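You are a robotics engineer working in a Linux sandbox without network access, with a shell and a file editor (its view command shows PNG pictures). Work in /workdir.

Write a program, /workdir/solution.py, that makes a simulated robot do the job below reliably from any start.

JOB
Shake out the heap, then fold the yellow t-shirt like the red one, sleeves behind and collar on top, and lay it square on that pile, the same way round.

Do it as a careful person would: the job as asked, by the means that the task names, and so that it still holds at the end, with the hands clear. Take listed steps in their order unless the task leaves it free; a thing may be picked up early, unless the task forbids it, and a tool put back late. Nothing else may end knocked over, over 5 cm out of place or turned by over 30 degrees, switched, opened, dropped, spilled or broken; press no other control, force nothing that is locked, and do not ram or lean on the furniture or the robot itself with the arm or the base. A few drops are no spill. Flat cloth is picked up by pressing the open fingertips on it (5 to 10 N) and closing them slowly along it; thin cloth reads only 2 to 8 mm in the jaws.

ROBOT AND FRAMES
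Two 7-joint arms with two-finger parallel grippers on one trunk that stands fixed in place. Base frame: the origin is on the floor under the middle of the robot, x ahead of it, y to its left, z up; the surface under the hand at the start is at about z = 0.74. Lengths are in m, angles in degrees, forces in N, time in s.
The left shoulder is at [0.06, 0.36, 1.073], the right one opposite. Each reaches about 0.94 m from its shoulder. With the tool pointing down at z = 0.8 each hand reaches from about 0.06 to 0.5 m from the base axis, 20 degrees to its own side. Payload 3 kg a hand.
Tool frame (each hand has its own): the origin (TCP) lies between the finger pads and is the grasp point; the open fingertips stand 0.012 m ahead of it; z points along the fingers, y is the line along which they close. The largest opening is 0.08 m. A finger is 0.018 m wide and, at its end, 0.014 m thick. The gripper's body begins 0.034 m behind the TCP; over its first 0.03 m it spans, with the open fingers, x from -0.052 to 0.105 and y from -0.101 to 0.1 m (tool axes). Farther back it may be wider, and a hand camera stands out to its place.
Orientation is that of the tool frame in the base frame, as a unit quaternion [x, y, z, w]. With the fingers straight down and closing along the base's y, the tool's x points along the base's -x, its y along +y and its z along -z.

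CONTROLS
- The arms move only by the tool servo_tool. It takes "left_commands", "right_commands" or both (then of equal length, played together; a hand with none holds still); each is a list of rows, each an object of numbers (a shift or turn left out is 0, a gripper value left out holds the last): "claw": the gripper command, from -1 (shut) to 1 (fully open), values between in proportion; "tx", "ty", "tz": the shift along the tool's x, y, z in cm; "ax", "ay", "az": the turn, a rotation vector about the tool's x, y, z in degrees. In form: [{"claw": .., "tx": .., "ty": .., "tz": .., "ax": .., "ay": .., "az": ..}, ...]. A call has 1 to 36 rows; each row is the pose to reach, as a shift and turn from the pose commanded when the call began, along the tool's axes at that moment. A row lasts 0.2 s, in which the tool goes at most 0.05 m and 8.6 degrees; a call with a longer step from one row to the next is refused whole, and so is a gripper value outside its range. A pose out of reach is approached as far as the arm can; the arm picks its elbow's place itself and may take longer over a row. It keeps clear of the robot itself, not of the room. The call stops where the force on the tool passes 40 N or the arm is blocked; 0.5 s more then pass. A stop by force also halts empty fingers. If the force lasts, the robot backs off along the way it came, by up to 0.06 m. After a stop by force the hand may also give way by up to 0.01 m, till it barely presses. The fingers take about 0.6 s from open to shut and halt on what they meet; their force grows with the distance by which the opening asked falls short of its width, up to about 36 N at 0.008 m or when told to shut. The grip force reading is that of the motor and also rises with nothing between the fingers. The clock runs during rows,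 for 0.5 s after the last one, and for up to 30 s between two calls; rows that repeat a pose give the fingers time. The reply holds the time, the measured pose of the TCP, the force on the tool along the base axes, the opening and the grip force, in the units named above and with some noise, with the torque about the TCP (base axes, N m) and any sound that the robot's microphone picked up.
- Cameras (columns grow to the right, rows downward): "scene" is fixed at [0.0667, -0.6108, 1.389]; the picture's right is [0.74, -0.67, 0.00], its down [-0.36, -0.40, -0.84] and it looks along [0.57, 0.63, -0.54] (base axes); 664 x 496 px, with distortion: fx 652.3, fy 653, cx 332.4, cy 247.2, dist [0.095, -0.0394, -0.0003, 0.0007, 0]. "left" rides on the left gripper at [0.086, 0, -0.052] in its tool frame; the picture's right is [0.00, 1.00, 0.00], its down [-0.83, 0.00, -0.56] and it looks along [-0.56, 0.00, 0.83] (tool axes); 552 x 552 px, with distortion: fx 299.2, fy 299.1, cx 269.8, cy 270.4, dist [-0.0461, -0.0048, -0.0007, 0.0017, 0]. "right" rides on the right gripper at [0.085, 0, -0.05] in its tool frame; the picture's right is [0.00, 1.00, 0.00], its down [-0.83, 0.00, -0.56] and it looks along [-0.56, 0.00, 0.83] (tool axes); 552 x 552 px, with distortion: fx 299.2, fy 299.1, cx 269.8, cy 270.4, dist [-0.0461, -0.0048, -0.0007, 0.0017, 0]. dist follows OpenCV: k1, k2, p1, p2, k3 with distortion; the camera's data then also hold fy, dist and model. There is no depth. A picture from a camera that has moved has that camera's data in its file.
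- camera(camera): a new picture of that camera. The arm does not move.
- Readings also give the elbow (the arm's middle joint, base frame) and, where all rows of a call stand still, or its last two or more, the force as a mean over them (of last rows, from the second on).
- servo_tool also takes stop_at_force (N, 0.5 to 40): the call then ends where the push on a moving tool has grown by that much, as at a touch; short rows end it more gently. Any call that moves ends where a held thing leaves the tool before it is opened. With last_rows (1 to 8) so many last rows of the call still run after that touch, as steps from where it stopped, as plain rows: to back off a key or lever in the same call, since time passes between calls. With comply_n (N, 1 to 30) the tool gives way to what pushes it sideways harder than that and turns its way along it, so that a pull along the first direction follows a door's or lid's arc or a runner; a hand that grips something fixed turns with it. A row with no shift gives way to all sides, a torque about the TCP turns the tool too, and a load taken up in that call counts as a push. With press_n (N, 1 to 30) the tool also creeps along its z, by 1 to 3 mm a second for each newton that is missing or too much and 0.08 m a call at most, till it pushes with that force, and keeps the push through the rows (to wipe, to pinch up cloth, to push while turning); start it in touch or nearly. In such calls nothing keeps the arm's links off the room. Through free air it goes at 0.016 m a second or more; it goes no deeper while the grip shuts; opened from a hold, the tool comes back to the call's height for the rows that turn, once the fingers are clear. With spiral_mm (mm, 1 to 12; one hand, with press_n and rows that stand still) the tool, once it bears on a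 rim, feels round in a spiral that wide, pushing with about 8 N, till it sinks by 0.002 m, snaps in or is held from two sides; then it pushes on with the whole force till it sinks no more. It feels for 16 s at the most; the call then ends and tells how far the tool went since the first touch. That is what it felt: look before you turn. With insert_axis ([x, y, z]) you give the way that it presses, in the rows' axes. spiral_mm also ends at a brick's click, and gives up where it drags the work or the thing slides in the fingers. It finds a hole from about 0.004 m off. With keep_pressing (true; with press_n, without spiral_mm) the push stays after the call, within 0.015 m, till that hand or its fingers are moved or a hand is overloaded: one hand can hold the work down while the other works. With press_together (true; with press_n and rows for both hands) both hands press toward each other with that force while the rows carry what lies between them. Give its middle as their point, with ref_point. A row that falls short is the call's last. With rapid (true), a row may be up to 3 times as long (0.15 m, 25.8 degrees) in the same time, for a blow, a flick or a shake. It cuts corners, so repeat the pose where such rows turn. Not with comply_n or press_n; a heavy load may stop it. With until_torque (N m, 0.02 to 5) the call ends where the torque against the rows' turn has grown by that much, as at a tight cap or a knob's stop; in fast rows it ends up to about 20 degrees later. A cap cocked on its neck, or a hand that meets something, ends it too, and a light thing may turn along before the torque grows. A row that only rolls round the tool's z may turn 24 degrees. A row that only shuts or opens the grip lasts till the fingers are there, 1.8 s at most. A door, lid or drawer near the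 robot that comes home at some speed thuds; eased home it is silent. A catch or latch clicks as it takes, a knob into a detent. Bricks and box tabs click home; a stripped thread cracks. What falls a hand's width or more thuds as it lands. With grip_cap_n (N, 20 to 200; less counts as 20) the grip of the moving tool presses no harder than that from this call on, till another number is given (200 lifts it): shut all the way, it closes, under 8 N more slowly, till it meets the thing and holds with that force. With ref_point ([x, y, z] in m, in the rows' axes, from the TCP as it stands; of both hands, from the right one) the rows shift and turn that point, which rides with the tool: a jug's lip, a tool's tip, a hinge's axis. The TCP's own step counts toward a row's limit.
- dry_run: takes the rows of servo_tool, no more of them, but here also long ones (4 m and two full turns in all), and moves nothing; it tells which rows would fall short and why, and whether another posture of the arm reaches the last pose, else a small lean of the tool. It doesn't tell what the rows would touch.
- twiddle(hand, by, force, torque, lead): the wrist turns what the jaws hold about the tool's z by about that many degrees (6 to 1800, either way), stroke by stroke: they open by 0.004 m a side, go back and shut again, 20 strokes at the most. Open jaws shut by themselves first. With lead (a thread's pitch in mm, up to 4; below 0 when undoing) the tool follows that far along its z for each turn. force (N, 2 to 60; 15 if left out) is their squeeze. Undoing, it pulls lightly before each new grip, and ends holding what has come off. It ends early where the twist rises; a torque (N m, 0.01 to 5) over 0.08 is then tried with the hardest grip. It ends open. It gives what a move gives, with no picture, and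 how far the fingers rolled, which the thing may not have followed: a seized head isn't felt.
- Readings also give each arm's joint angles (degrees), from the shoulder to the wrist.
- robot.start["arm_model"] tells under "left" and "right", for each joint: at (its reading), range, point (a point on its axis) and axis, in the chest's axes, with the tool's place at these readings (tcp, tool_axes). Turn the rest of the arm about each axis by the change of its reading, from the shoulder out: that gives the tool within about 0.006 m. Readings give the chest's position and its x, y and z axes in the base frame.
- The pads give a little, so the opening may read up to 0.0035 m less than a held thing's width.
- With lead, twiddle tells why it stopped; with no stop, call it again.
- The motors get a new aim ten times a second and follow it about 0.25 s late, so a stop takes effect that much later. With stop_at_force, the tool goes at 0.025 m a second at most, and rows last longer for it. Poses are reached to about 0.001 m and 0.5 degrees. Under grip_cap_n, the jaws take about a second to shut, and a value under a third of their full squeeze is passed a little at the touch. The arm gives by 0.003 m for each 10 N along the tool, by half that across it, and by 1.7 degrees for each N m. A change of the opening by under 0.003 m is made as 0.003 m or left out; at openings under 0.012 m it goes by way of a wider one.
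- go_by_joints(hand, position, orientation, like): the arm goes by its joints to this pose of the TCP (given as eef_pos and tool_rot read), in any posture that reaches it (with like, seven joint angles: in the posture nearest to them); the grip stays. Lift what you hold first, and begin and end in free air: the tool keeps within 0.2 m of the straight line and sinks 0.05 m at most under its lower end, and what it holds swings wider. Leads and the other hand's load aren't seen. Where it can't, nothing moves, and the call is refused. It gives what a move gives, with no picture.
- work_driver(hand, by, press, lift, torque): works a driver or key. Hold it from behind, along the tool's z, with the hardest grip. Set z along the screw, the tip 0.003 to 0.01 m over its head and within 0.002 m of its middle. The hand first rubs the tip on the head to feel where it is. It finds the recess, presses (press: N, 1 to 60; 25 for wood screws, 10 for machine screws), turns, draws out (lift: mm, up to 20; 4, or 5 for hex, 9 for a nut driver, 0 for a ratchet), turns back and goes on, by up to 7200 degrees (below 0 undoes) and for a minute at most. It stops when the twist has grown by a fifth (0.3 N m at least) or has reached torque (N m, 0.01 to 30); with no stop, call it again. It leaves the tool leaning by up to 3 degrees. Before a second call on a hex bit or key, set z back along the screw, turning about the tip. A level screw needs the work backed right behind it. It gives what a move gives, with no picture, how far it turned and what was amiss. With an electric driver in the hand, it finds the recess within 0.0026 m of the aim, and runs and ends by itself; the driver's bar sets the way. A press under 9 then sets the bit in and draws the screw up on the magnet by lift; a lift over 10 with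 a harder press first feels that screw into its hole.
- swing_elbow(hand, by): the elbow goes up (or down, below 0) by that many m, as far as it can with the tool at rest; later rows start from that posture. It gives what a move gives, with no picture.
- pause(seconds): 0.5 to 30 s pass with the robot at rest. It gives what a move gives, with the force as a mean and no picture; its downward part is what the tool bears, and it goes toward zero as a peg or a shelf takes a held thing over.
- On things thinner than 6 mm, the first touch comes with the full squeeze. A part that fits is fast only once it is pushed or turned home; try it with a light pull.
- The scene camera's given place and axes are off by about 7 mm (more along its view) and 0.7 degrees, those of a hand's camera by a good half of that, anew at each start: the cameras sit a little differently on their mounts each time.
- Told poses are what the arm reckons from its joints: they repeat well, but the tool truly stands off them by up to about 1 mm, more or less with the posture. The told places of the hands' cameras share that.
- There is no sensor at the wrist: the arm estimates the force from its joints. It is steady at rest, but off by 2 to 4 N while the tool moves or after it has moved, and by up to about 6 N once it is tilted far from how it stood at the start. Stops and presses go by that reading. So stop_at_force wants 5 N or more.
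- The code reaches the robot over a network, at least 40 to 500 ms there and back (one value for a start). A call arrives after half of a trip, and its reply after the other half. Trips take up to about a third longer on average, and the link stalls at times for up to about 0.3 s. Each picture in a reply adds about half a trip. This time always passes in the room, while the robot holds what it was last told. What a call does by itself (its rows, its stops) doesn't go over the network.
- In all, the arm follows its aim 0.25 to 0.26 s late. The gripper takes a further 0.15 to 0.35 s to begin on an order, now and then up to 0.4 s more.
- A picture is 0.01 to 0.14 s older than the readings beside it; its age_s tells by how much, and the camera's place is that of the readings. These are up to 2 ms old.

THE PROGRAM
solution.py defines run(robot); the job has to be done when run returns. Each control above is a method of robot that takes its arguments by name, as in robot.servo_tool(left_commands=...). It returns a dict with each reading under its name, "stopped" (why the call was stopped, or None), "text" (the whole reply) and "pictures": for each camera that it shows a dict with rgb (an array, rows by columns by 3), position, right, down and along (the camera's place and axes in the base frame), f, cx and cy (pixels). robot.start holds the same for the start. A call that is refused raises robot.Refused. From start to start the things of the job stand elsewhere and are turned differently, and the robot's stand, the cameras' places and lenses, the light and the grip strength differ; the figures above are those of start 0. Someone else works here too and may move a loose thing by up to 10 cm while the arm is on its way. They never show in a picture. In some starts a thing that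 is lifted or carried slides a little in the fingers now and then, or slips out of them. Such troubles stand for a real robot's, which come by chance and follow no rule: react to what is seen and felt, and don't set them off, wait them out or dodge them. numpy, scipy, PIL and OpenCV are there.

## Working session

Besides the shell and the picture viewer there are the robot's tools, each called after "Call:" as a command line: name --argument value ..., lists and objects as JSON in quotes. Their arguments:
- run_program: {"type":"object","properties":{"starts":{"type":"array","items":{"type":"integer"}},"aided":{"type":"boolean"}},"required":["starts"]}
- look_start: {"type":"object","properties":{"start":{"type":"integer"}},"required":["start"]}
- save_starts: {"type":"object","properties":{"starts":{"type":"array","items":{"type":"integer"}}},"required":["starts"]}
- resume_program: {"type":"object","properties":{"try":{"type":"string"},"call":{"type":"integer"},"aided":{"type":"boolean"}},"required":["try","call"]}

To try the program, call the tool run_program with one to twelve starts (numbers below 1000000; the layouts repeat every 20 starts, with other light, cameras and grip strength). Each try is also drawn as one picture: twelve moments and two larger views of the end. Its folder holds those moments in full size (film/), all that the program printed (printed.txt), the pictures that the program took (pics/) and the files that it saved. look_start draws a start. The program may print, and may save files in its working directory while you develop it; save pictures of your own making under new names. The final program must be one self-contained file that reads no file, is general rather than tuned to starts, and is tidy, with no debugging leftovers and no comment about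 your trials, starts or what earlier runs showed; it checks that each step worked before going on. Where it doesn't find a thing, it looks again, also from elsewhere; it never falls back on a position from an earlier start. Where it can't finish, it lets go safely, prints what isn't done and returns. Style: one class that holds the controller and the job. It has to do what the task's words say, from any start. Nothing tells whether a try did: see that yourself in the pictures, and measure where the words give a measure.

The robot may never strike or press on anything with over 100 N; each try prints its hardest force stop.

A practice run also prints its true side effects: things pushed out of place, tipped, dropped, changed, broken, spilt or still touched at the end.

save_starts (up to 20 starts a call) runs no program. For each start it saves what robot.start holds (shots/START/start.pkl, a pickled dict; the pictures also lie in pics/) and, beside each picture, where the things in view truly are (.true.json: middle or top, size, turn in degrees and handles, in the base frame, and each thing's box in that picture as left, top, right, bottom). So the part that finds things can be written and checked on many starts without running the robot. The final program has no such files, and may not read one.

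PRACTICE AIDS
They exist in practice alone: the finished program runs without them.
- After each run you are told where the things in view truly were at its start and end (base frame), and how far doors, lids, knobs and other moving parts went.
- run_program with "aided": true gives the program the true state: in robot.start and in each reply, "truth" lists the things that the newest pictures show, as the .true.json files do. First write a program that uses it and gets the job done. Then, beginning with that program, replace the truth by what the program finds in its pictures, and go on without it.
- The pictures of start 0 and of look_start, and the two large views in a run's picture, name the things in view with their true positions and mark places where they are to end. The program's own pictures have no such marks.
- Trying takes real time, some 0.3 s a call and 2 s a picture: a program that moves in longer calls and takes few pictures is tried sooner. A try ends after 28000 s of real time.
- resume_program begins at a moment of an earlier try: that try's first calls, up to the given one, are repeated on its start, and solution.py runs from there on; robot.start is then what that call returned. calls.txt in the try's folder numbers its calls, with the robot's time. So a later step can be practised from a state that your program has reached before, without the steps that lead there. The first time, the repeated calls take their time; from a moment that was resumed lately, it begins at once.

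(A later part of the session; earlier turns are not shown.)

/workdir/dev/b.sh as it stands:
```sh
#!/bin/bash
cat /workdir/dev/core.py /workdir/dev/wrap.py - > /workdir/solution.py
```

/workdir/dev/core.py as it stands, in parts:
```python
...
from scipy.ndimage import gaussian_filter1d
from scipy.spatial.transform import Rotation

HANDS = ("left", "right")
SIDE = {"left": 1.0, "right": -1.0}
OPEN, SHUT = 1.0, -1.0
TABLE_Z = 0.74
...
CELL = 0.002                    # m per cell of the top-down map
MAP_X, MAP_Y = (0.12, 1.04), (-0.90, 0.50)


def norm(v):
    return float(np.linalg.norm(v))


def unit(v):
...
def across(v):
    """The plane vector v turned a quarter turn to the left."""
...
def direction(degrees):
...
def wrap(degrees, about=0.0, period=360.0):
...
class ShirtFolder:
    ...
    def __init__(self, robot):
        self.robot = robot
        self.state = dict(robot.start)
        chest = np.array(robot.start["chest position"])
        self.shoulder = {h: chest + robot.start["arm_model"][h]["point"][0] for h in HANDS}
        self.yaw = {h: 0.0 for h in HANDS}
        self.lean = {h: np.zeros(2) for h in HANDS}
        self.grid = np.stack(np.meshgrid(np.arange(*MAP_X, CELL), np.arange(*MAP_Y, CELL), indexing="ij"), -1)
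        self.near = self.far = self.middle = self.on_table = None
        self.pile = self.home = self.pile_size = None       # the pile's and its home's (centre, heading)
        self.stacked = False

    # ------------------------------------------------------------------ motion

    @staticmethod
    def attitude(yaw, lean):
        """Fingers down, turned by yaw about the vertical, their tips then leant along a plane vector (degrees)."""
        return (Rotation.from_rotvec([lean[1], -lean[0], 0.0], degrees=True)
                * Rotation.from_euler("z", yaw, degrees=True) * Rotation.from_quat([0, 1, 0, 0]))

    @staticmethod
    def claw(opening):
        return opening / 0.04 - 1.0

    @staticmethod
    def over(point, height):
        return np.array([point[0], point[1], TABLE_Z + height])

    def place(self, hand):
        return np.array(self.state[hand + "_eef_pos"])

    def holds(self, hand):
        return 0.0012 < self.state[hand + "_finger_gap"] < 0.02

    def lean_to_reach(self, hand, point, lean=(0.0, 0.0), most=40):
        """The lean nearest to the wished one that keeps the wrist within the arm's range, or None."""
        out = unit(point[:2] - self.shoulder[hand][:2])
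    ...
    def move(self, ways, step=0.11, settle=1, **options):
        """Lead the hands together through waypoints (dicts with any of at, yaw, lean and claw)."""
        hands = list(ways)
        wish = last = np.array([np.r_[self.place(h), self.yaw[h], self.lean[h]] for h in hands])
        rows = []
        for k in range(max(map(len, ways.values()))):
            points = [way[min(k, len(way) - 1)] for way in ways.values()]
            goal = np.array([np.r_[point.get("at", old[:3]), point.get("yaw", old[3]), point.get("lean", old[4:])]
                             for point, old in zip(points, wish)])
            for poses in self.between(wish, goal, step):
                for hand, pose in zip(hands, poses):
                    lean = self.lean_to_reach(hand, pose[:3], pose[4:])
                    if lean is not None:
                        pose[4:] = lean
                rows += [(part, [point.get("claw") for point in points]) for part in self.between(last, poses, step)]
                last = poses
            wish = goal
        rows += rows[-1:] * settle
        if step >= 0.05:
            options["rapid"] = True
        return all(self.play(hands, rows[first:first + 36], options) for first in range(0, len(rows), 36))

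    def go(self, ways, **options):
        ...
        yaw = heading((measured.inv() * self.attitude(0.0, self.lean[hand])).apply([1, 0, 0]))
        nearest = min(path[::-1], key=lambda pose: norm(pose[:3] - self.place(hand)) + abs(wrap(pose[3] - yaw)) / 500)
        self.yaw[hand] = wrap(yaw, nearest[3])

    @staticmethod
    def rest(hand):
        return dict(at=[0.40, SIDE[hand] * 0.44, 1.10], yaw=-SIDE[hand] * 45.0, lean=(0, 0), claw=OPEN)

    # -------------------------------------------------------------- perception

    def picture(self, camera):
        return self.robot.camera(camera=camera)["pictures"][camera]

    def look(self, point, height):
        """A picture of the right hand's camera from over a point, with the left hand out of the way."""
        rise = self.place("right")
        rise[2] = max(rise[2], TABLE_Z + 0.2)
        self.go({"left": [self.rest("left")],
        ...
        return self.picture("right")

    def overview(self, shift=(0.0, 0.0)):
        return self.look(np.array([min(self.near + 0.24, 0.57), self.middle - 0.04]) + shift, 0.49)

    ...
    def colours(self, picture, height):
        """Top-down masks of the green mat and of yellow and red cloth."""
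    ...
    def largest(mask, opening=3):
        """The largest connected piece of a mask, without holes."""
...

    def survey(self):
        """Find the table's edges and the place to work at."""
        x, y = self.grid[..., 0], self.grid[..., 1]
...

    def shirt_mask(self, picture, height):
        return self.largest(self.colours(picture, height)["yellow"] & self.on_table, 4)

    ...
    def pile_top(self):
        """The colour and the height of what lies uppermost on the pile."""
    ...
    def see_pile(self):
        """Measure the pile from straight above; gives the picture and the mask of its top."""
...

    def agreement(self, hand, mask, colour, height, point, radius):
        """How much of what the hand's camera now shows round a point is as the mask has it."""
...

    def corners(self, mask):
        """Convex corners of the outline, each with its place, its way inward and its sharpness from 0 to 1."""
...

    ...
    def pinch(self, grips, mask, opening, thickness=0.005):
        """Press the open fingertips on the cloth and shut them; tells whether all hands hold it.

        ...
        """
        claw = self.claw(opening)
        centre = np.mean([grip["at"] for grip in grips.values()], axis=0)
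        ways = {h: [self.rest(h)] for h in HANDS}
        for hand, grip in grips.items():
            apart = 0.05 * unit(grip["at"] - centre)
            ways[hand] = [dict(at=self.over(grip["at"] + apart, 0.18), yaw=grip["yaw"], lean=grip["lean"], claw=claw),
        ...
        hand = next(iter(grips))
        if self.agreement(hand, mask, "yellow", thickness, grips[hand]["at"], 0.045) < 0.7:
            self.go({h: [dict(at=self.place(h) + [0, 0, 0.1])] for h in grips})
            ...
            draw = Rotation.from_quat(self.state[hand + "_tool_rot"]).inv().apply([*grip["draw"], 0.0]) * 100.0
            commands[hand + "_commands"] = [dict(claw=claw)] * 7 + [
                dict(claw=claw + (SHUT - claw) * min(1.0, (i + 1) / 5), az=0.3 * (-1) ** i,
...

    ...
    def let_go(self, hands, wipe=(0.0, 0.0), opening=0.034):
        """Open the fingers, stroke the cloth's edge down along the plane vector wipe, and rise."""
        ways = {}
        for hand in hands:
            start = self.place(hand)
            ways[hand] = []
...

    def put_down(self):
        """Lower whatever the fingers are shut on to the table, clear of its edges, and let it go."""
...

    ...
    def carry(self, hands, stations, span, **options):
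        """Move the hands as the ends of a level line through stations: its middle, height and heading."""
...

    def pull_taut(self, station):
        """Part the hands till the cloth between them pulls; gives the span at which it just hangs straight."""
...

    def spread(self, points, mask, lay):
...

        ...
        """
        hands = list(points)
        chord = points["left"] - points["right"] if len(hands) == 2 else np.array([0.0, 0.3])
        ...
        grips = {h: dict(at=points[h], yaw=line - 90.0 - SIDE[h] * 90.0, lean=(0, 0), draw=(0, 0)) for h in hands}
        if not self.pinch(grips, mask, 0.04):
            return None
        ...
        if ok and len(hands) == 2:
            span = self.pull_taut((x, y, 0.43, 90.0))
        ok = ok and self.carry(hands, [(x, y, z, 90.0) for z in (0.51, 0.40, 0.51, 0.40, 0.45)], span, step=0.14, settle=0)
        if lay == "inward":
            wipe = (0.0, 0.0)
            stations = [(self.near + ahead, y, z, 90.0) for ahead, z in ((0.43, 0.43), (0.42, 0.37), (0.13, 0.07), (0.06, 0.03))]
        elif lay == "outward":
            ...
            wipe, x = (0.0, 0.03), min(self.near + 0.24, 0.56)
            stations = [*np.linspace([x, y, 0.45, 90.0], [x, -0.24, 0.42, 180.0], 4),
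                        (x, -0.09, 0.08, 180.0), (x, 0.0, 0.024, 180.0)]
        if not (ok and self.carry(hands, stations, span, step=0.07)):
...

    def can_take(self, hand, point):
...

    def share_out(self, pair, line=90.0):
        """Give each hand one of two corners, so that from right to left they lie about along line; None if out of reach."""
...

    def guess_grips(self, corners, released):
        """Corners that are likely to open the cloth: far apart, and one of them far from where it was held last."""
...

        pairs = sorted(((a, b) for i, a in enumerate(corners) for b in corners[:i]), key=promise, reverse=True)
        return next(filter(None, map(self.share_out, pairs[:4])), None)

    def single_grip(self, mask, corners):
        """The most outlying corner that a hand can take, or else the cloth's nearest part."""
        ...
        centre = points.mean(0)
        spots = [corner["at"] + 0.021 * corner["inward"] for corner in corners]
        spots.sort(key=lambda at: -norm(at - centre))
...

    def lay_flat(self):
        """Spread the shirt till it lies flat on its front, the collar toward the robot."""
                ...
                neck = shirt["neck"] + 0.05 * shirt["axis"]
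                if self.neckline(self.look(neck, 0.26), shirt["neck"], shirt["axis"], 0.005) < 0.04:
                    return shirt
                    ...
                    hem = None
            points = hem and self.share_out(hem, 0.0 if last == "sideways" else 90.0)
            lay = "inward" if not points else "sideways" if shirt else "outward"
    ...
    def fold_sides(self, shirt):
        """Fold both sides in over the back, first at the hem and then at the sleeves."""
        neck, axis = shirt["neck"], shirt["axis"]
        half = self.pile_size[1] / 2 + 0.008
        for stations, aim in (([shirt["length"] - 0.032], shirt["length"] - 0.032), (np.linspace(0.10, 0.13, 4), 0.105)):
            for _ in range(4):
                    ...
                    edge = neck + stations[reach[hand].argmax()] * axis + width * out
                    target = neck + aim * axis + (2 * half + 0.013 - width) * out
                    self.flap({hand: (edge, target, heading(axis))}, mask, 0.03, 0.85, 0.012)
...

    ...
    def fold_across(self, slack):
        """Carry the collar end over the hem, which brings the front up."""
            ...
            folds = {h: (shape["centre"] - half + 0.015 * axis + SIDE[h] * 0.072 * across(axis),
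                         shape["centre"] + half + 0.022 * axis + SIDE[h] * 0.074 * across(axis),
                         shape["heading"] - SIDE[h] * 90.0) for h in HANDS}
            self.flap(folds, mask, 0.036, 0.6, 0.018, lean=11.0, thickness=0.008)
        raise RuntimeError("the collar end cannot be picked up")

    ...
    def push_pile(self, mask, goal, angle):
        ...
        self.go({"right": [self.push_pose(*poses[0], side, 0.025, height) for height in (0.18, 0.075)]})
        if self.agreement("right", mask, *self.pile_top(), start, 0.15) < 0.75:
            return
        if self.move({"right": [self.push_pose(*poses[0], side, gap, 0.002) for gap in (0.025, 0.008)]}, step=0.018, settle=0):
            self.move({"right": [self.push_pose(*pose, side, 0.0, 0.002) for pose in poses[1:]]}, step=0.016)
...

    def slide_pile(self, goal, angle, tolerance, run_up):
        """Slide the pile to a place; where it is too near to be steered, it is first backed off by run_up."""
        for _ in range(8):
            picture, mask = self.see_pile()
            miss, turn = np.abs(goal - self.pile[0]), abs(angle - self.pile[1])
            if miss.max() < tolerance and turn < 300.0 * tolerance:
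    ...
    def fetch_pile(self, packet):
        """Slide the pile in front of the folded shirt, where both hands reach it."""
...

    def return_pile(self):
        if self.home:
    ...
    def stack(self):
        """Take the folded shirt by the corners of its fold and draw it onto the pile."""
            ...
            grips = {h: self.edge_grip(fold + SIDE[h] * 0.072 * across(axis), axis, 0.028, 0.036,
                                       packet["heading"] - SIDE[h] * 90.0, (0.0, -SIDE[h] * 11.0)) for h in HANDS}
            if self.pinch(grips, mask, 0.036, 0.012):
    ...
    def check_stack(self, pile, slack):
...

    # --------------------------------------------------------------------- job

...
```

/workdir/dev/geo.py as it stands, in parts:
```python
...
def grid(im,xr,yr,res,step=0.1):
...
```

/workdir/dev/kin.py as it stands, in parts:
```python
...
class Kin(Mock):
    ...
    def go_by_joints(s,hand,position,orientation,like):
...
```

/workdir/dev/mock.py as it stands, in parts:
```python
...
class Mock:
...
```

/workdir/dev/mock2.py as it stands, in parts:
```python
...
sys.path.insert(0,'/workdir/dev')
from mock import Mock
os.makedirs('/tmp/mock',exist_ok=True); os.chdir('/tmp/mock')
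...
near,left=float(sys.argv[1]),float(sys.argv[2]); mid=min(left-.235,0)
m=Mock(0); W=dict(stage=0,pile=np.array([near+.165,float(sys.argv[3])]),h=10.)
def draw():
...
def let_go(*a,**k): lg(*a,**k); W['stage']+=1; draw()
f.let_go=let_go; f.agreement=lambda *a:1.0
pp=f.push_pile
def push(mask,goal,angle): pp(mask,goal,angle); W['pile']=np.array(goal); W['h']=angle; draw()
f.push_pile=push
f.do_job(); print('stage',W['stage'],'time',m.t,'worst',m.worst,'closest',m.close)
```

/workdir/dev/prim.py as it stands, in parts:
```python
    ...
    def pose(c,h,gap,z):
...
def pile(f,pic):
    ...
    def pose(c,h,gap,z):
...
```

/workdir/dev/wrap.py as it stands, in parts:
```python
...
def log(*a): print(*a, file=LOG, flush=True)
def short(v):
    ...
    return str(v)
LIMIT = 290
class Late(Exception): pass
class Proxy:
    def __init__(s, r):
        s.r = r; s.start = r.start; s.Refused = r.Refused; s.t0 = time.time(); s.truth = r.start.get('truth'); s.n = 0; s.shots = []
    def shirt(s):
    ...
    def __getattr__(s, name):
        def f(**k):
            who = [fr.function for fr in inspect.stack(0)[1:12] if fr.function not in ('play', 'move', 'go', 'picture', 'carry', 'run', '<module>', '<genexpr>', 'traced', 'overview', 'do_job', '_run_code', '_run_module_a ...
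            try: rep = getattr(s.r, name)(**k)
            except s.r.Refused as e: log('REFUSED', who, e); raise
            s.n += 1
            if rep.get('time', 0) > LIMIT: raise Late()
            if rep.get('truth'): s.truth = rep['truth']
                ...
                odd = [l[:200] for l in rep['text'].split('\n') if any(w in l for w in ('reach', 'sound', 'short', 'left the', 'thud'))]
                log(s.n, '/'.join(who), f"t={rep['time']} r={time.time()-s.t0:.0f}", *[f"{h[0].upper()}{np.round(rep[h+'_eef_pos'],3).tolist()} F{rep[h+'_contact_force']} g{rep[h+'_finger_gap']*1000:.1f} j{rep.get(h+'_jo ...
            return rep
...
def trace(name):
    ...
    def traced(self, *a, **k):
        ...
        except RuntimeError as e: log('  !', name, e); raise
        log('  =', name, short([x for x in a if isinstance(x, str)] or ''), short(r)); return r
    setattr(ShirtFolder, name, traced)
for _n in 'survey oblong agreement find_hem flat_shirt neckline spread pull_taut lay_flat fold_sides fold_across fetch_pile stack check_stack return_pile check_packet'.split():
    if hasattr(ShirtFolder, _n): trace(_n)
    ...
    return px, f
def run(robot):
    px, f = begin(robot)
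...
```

```bash
cd /workdir; cp dev/core.py dev/core1.py; python3 - <<'E'
s=open('dev/core.py').read()
def rep(a,b):
    global s
    assert s.count(a)==1,(s.count(a),a)
    s=s.replace(a,b)
def between(a,b,new):
    global s
    i=s.index(a); j=s.index(b,i); s=s[:i]+new+s[j:]
rep("from scipy.spatial.transform import Rotation\n","from scipy.spatial.transform import Rotation\nfrom scipy.stats import trim_mean\n")
rep("MAP_X, MAP_Y = (0.12, 1.04), (-0.90, 0.50)\n",'''MAP_X, MAP_Y = (0.12, 1.04), (-0.90, 0.50)
HAND_RIM = [(x, side * y, -0.05) for x, y in ((-0.052, 0.06), (-0.035, 0.102), (0.035, 0.102), (0.115, 0.025))
            for side in (1, -1)]
ELBOW_UP = [15, -7, 0, 143, 0, 44, -75]         # joint angles at the ready place
ELBOW_OUT = [-82, 44, 100, 139, -51, 62, -38]
''')
rep("        self.near = self.far = self.middle = self.on_table = None\n",'''        self.near = self.far = self.left = self.middle = self.on_table = None
        self.camera_error = np.zeros(3)
        self.doubted = None                                 # a mask that a closer look did not bear out
''')
rep('''    @staticmethod
    def between(start''','''    def into_wall(self, pose):
        """How far a hand at a pose would reach into the wall, or into the door that stands out beside the table."""
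        if self.far is None:
            return 0.0
        rim = pose[:3] + self.attitude(pose[3], pose[4:]).apply(HAND_RIM)
        wall = self.far - np.interp(rim[:, 1] - self.left, [0.015, 0.04, 0.10], [0.008, 0.125, 0.16])
        return max(0.0, float((rim[:, 0] - wall).max()))

    @staticmethod
    def between(start''')
rep('''                        pose[4:] = lean
''','''                        pose[4:] = lean
                    pose[0] -= self.into_wall(pose)
''')
between('''    @staticmethod
    def rest(hand)''','''    # -------------------------------------------------------------- perception''','''    @staticmethod
    def rest(hand):
        return dict(at=[0.38, SIDE[hand] * 0.42, 1.10], yaw=-SIDE[hand] * 45.0, lean=(0, 0), claw=OPEN)

    def get_ready(self, **postures):
        """Bring the arms into known postures over the table; an elbow held out lets the hands work close together."""
        ready = {h: dict(at=[0.5, SIDE[h] * 0.24, 0.97], yaw=-SIDE[h] * 90.0, lean=(0, 0)) for h in postures}
        self.go({h: [pose] for h, pose in ready.items()})
        for hand, joints in postures.items():
            if np.abs(np.subtract(self.state[hand + "_joint angles"], joints)).max() > 15:
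                orientation = self.attitude(ready[hand]["yaw"], (0, 0)).as_quat().tolist()
                self.state.update(self.robot.go_by_joints(hand=hand, position=ready[hand]["at"],
                                                          orientation=orientation, like=joints))

''')
between('''    def look(self''','''    def overview''','''    def look(self, point, height, facing=1):
        """A picture of the right hand's camera from over a point, facing ahead (1) or back (-1)."""
        rise = self.place("right")
        rise[2] = max(rise[2], TABLE_Z + 0.2)
        view = dict(at=self.over(point, height), yaw=90.0 - 90.0 * facing, lean=(-15 * facing, 0), claw=OPEN)
        self.go({"left": [self.rest("left")], "right": [dict(at=rise), view]})
        picture = self.picture("right")
        return {**picture, "position": picture["position"] - facing * self.camera_error}

''')
between('''    def survey(self)''','''    def shirt_mask''','''    def table_edges(self, picture):
        """The near, left and far edge of the mat, or None."""
        mat = self.largest(self.colours(picture, 0.0)["green"], 5)
        if mat.sum() * CELL ** 2 < 0.12:
            return None
        x, y = self.grid[..., 0], self.grid[..., 1]
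        columns = np.abs(y[0] - picture["position"][1] - 0.05) < 0.12
        rows = np.abs(x[:, 0] - picture["position"][0] - 0.04) < 0.08
        return np.array([trim_mean(edge, 0.3) for edge in (np.where(mat, x, 9.0).min(0)[columns],
                                                           np.where(mat, y, -9.0).max(1)[rows],
                                                           np.where(mat, x, -9.0).max(0)[columns])])

    def survey(self):
        """Find the table's edges. Seen from opposite sides they also tell how the camera sits on its mount."""
        for x, y in ((0.45, -0.10), (0.40, -0.05), (0.48, -0.20)):
            back, ahead = (self.table_edges(self.look((x + 0.07 * facing, y), 0.49, facing)) for facing in (-1, 1))
            if back is not None and ahead is not None and norm((ahead - back)[:2]) < 0.05:
                break
        else:
            raise RuntimeError("the table is not in sight")
        self.camera_error[:2] = (ahead - back)[:2] / 2
        self.near, self.left, self.far = ahead - self.camera_error[[0, 1, 0]]
        self.middle = min(self.left - 0.235, 0.0)
        x, y = self.grid[..., 0], self.grid[..., 1]
        self.on_table = (x > self.near - 0.07) & (x < self.far - 0.01) & (y < self.left + 0.03)

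''')
between('''    def agreement(self''','''    def corners(self''','''    def has_moved(self, hand, mask, colour, height, point, radius):
        """Whether the hand's camera shows the place round a point otherwise than the mask has it.

        A mask that has come out the same again after such a doubt is trusted.
        """
        if self.doubted is not None and (mask & self.doubted).sum() > 0.85 * (mask | self.doubted).sum():
            self.doubted = None
            return False
        masks = self.colours(self.picture(hand), height)
        seen = (np.linalg.norm(self.grid - point, axis=-1) < radius) & (masks[colour] | masks["green"])
        moved = seen.sum() > 100 and (masks[colour] == mask)[seen].mean() < 0.75
        self.doubted = mask if moved else None
        return moved

''')
rep('''        claw = self.claw(opening)
        centre =''','''        if len(grips) == 2:
            self.get_ready(left=ELBOW_UP, right=ELBOW_OUT)
        claw = self.claw(opening)
        centre =''')
rep('apart = 0.05 * unit','apart = 0.03 * unit')
rep('if self.agreement(hand, mask, "yellow", thickness, grips[hand]["at"], 0.045) < 0.7:','if self.has_moved(hand, mask, "yellow", thickness, grips[hand]["at"], 0.045):')
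rep('[dict(claw=claw)] * 7 + [','[dict(claw=claw)] * 11 + [')
between('''        ways = {}
        for hand in hands:
            start = self.place(hand)''','''    def put_down''','''        path = ((0, 0.001), (0, 0.002), (0, 0.003), (0.5, 0.003), (1, 0.008), (1, 0.05), (1, 0.12))
        self.move({h: [dict(at=self.place(h) + np.r_[share * np.asarray(wipe), rise], claw=self.claw(opening))
                       for share, rise in path] for h in hands}, step=0.048, settle=0)

''')
between('''    def pull_taut''','''        hands = list(points)''','''    def pull_taut(self, station, widest):
        """Part the hands till the cloth between them pulls; gives the span at which it just hangs straight."""
        free = self.carry(HANDS, [station], widest, step=0.01, settle=0, stop_at_force=6)
        return norm(self.place("left") - self.place("right")) - (0.0 if free else 0.012)

    def spread(self, points, mask, lay, thickness=0.005):
        """Take the cloth at a point for each hand, pull it taut, shake it and lay it down dragging.

        Held by the hem it is laid "outward" or, after a quarter turn, "sideways"; held anywhere else, "inward".
        Gives where the hands let go, or None.
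        """
''')
rep("if not self.pinch(grips, mask, 0.04):","if not self.pinch(grips, mask, 0.04, thickness):")
rep("span = self.pull_taut((x, y, 0.43, 90.0))","span = self.pull_taut((x, y, 0.43, 90.0), 0.5 if lay == \"inward\" else 0.305)")
rep('''            wipe = (0.0, 0.0)
            stations = [(self.near + ahead, y, z, 90.0) for ahead, z in ((0.43, 0.43), (0.42, 0.37), (0.13, 0.07), (0.06, 0.03))]''',
'''            wipe, y = (0.0, 0.0), min(y, self.left - 0.03 - span / 2)
            stations = [(self.near + ahead, y, z, 90.0) for ahead, z in ((0.40, 0.43), (0.39, 0.37), (0.12, 0.07), (0.06, 0.03))]''')
rep("[x, -0.24, 0.42, 180.0], 4),\n                        (x, -0.09, 0.08, 180.0)","[x, -0.21, 0.42, 180.0], 4),\n                        (x, -0.08, 0.08, 180.0)")
between('''    def share_out''','''    def guess_grips''','''    def arms_pass(self, points):
        """Whether each hand keeps to its own side of the other arm."""
        for hand, other in (HANDS, HANDS[::-1]):
            arm, offset = points[other] - self.shoulder[other][:2], points[hand] - self.shoulder[other][:2]
            if offset @ arm < arm @ arm and SIDE[hand] * offset @ across(unit(arm)) < 0.07:
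                return False
        return norm(points["left"] - points["right"]) > 0.16

    def share_out(self, pair, inset, line=90.0):
        """Give each hand one of two corners, so that from right to left they lie about along line; None if out of reach."""
        spots = sorted((corner["at"] + inset * corner["inward"] for corner in pair), key=lambda at: -at @ direction(line))
        for hands in (HANDS, HANDS[::-1]):
            points = {h: spots[hands.index(h)] for h in HANDS}
            if self.arms_pass(points) and all(self.can_take(h, at) for h, at in points.items()):
                return points
        return None

''')
rep("def guess_grips(self, corners, released):","def guess_grips(self, corners, inset, released):")
rep("return next(filter(None, map(self.share_out, pairs[:4])), None)","return next(filter(None, (self.share_out(pair, inset) for pair in pairs[:4])), None)")
rep("def single_grip(self, mask, corners):","def single_grip(self, mask, corners, inset):")
rep('spots = [corner["at"] + 0.021 * corner["inward"] for corner in corners]','spots = [corner["at"] + inset * corner["inward"] for corner in corners]')
rep('0.005) < 0.04:','0.005) < 0.033:')
between('''            points = hem and''','''            try:
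                result''','''            inset = 0.022 + 0.008 * min(misses, 2)
            points = hem and self.share_out(hem, inset, 0.0 if last == "sideways" else 90.0)
            lay = "inward" if not points else "sideways" if shirt else "outward"
            points = points or self.guess_grips(corners, inset, released)
            if not points or misses > 2:
                points, lay = self.single_grip(mask, corners, inset), "inward"
''')
rep("half = self.pile_size[1] / 2 + 0.008","half = self.pile_size[1] / 2 + 0.008")
rep('''(([shirt["length"] - 0.032], shirt["length"] - 0.032), (np.linspace(0.10, 0.13, 4), 0.105))''','''(([shirt["length"] - 0.04], shirt["length"] - 0.04), (np.linspace(0.135, 0.145, 2), 0.11))''')
rep("(2 * half + 0.013 - width)","(2 * half - width)")
rep("shape[\"centre\"] + half + 0.022 * axis","shape[\"centre\"] + half + 0.012 * axis")
rep("lean=11.0, thickness=0.008","lean=8.0, thickness=0.008")
rep("(0.0, -SIDE[h] * 11.0)","(0.0, -SIDE[h] * 8.0)")
rep('''        if self.agreement("right", mask, *self.pile_top(), start, 0.15) < 0.75:
            return
''','''        if self.has_moved("right", mask, *self.pile_top(), start, 0.15):
            return
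        self.home = self.home or self.pile
''')
rep('''        for _ in range(8):
            picture, mask = self.see_pile()
            miss''','''        self.get_ready(right=ELBOW_UP)
        for _ in range(8):
            picture, mask = self.see_pile()
            miss''')
between('''        self.see_pile()
        self.home = self.pile''','''    def return_pile''','''        goal = packet["centre"] - (packet["length"] / 2 + 0.165) * direction(packet["heading"])
        self.slide_pile(np.array([max(goal[0], self.near + 0.055), goal[1]]), packet["heading"], 0.022, -0.22)

''')
between('''    # --------------------------------------------------------------------- job''','''def run(robot)''','''    def take_off(self):
        """Lift a badly laid shirt from the pile, back to the work place."""
        for _ in range(3):
            _, mask = self.see_pile()
            if self.spread({"right": self.pile[0]}, mask, "inward", self.pile_top()[1]):
                self.stacked = False
                return
        raise RuntimeError("the shirt lies badly on the pile")

    # --------------------------------------------------------------------- job

    def attempt(self, slack):
        """One go at the whole job; the pile ends where it stood in any case."""
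        try:
            if self.stacked:
                self.take_off()
            self.fold_sides(self.lay_flat())
            self.fetch_pile(self.fold_across(slack))
            self.check_stack(self.stack(), slack)
        finally:
            self.put_down()
            self.return_pile()

    def do_job(self):
        for slack in (0.02, 0.02, 0.02):
            try:
                if self.pile_size is None:
                    self.survey()
                    self.see_pile()
                self.attempt(slack)
                print("Done: the yellow t-shirt lies folded on the pile.")
                break
            except (RuntimeError, self.robot.Refused) as trouble:
                print("Trouble:", trouble)
        else:
            print("Not done: the yellow t-shirt does not lie neatly folded on the pile.")
        self.move({h: [dict(at=self.place(h) + [0, 0, 0.03]), self.rest(h)] for h in HANDS})


''')
open('dev/core.py','w').write(s)
w=open('dev/wrap.py').read()
w=w.replace("'survey oblong agreement find_hem","'survey oblong has_moved find_hem").replace("log('  =', name, short([x for x in a if isinstance(x, str)] or ''), short(r)); return r","log('  =', name, short([x for x in a if isinstance(x, str)] or ''), short([self.near, self.far, self.left, self.camera_error] if name == 'survey' else r)) if name != 'has_moved' or r else 0; return r")
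w=w.replace("LIMIT = 290","LIMIT = 400").replace("class Late(Exception)","class Late(BaseException)").replace("'do_job',","'do_job', 'attempt',")
w=w.replace("""j{rep.get(h+'_joint angles',[0]*7)[4]:.0f}\"""","""j{rep.get(h+'_joint angles',[0]*7)[0]:.0f},{rep.get(h+'_joint angles',[0]*7)[4]:.0f}\"""")
w=w.replace("            try: rep = getattr(s.r, name)(**k)","            if s.late: raise Late()\n            try: rep = getattr(s.r, name)(**k)").replace("if rep.get('time', 0) > LIMIT: raise Late()","s.late = rep.get('time', 0) > LIMIT").replace("s.n = 0;","s.n = 0; s.late = False;")
open('dev/wrap.py','w').write(w)
m=open('dev/mock2.py').read()
m=m.replace("from mock import Mock","from kin import Kin").replace("m=Mock(0)","m=Kin(0,near+.57,left,0.05)").replace("f.agreement=lambda *a:1.0","f.has_moved=lambda *a:False").replace("'worst',m.worst,'closest',m.close","'least clearance',m.least")
m=m.replace("def push(mask,goal,angle): pp(mask,goal,angle);","def push(mask,goal,angle): pp(mask,goal,angle);")
open('dev/mock2.py','w').write(m)
E
dev/b.sh </dev/null; for a in "0.256 0.216 -0.6" "0.36 0.26 -0.48" "0.316 0.166 -0.62"; do echo "== $a"; python3 dev/mock2.py $a; done
```

```text
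== 0.256 0.216 -0.6
let_go/let_go/spread             clear 0.209 l7-l7       at [0.7,0.14,0.77][0.7,-0.17,0.77] lim 41 r2=58 wall -0.003 dq 5 sw 5 35
let_go/let_go/spread             clear 0.209 l7-l7       at [0.67,0.14,0.76][0.67,-0.17,0.76] lim 25 r2=74 wall -0.003 dq 5 sw 4 60
pinch/flap/fold_sides            clear 0.343 hand-hand   at [0.39,0.35,1.06][0.47,-0.15,1.2] lim -4 r2=103 wall 0.242 dq 32 sw 6 113
pinch/flap/fold_sides            clear 0.258 hand-hand   at [0.38,0.06,0.93][0.39,-0.37,1.06] lim -2 r2=101 wall 0.239 dq 32 sw 5 92
flap/fold_sides/attempt          clear 0.373 hand-l7     at [0.38,0.42,1.1][0.39,-0.06,0.77] lim 1 r2=98 wall 0.360 dq 5 sw 5 96
let_go/let_go/flap               clear 0.310 hand-l7     at [0.38,0.42,1.1][0.38,-0.02,0.89] lim 0 r2=99 wall 0.337 dq 5 sw 5 97
get_ready/pinch/flap             clear 0.332 l7-hand     at [0.4,0.38,1.07][0.5,-0.09,1.18] lim -16 r2=115 wall 0.114 dq 24 sw 0 121
pinch/flap/fold_across           clear 0.086 l7-l7       at [0.3,0.06,0.77][0.3,-0.09,0.77] lim 9 r4=165 wall 0.239 dq 46 sw 6 21
push_pile/push/slide_pile        clear 0.390 hand-bulge  at [0.38,0.42,1.1][0.33,-0.14,0.77] lim -12 r6=-45 wall 0.357 dq 25 sw 11 45
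look/see_pile/slide_pile         clear 0.239 hand-hand   at [0.38,0.42,1.1][0.33,-0.01,1.1] lim -64 r6=-97 wall 0.239 dq 16 sw 11 80
look/see_shirt/stack             clear 0.239 hand-hand   at [0.38,0.42,1.1][0.33,-0.01,1.1] lim -97 r6=-130 wall 0.143 dq 31 sw 11 109
get_ready/pinch/stack            clear 0.294 l7-l6       at [0.5,0.24,0.97][0.5,-0.24,0.97] lim -95 r6=-128 wall 0.114 dq 22 sw 1 117
Done: the yellow t-shirt lies folded on the pile.
stage 10 time 256.3999999999955 least clearance 0.056268715486930784
== 0.36 0.26 -0.48
spread/lay_flat/attempt          clear 0.036 l7-fore2    at [0.41,-0.21,1.16][0.71,-0.21,1.16] lim 16 r2=83 wall 0.107 dq 23 sw 7 67
Done: the yellow t-shirt lies folded on the pile.
stage 10 time 254.69999999999564 least clearance 0.03555837146512586
== 0.316 0.166 -0.62
let_go/let_go/spread             clear 0.208 l7-bulge    at [0.76,0.09,0.88][0.76,-0.22,0.88] lim 36 r2=63 wall -0.004 dq 5 sw 6 35
look/see_shirt/lay_flat          clear 0.252 l7-bulge    at [0.68,0.15,0.93][0.76,-0.22,0.9] lim 22 l4=152 wall -0.003 dq 29 sw 5 14
spread/lay_flat/attempt          clear 0.037 l7-fore2    at [0.4,-0.21,1.16][0.71,-0.21,1.16] lim 16 r2=83 wall 0.068 dq 21 sw 5 66
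let_go/let_go/spread             clear 0.209 l7-l7       at [0.73,0.09,0.77][0.73,-0.22,0.77] lim 25 r2=74 wall -0.004 dq 5 sw 4 56
look/see_shirt/lay_flat          clear 0.268 l7-bulge    at [0.68,0.15,0.93][0.76,-0.22,0.9] lim 22 l4=152 wall -0.003 dq 29 sw 7 34
Done: the yellow t-shirt lies folded on the pile.
stage 10 time 257.9999999999954 least clearance 0.03742353388111275
```

```bash
cd /workdir; ls; ls dev; wc -l dev/core.py
```

```text
dev
pics
runs
shots
solution.py
start0
arm.py
b.sh
core.py
core0.py
core1.py
ev1.py
ev2.py
exp.py
geo.py
kin.py
lib.py
mk.sh
mock.py
mock2.py
mont.py
off.py
om.py
ov.py
prim.py
wrap.py
783 dev/core.py
```

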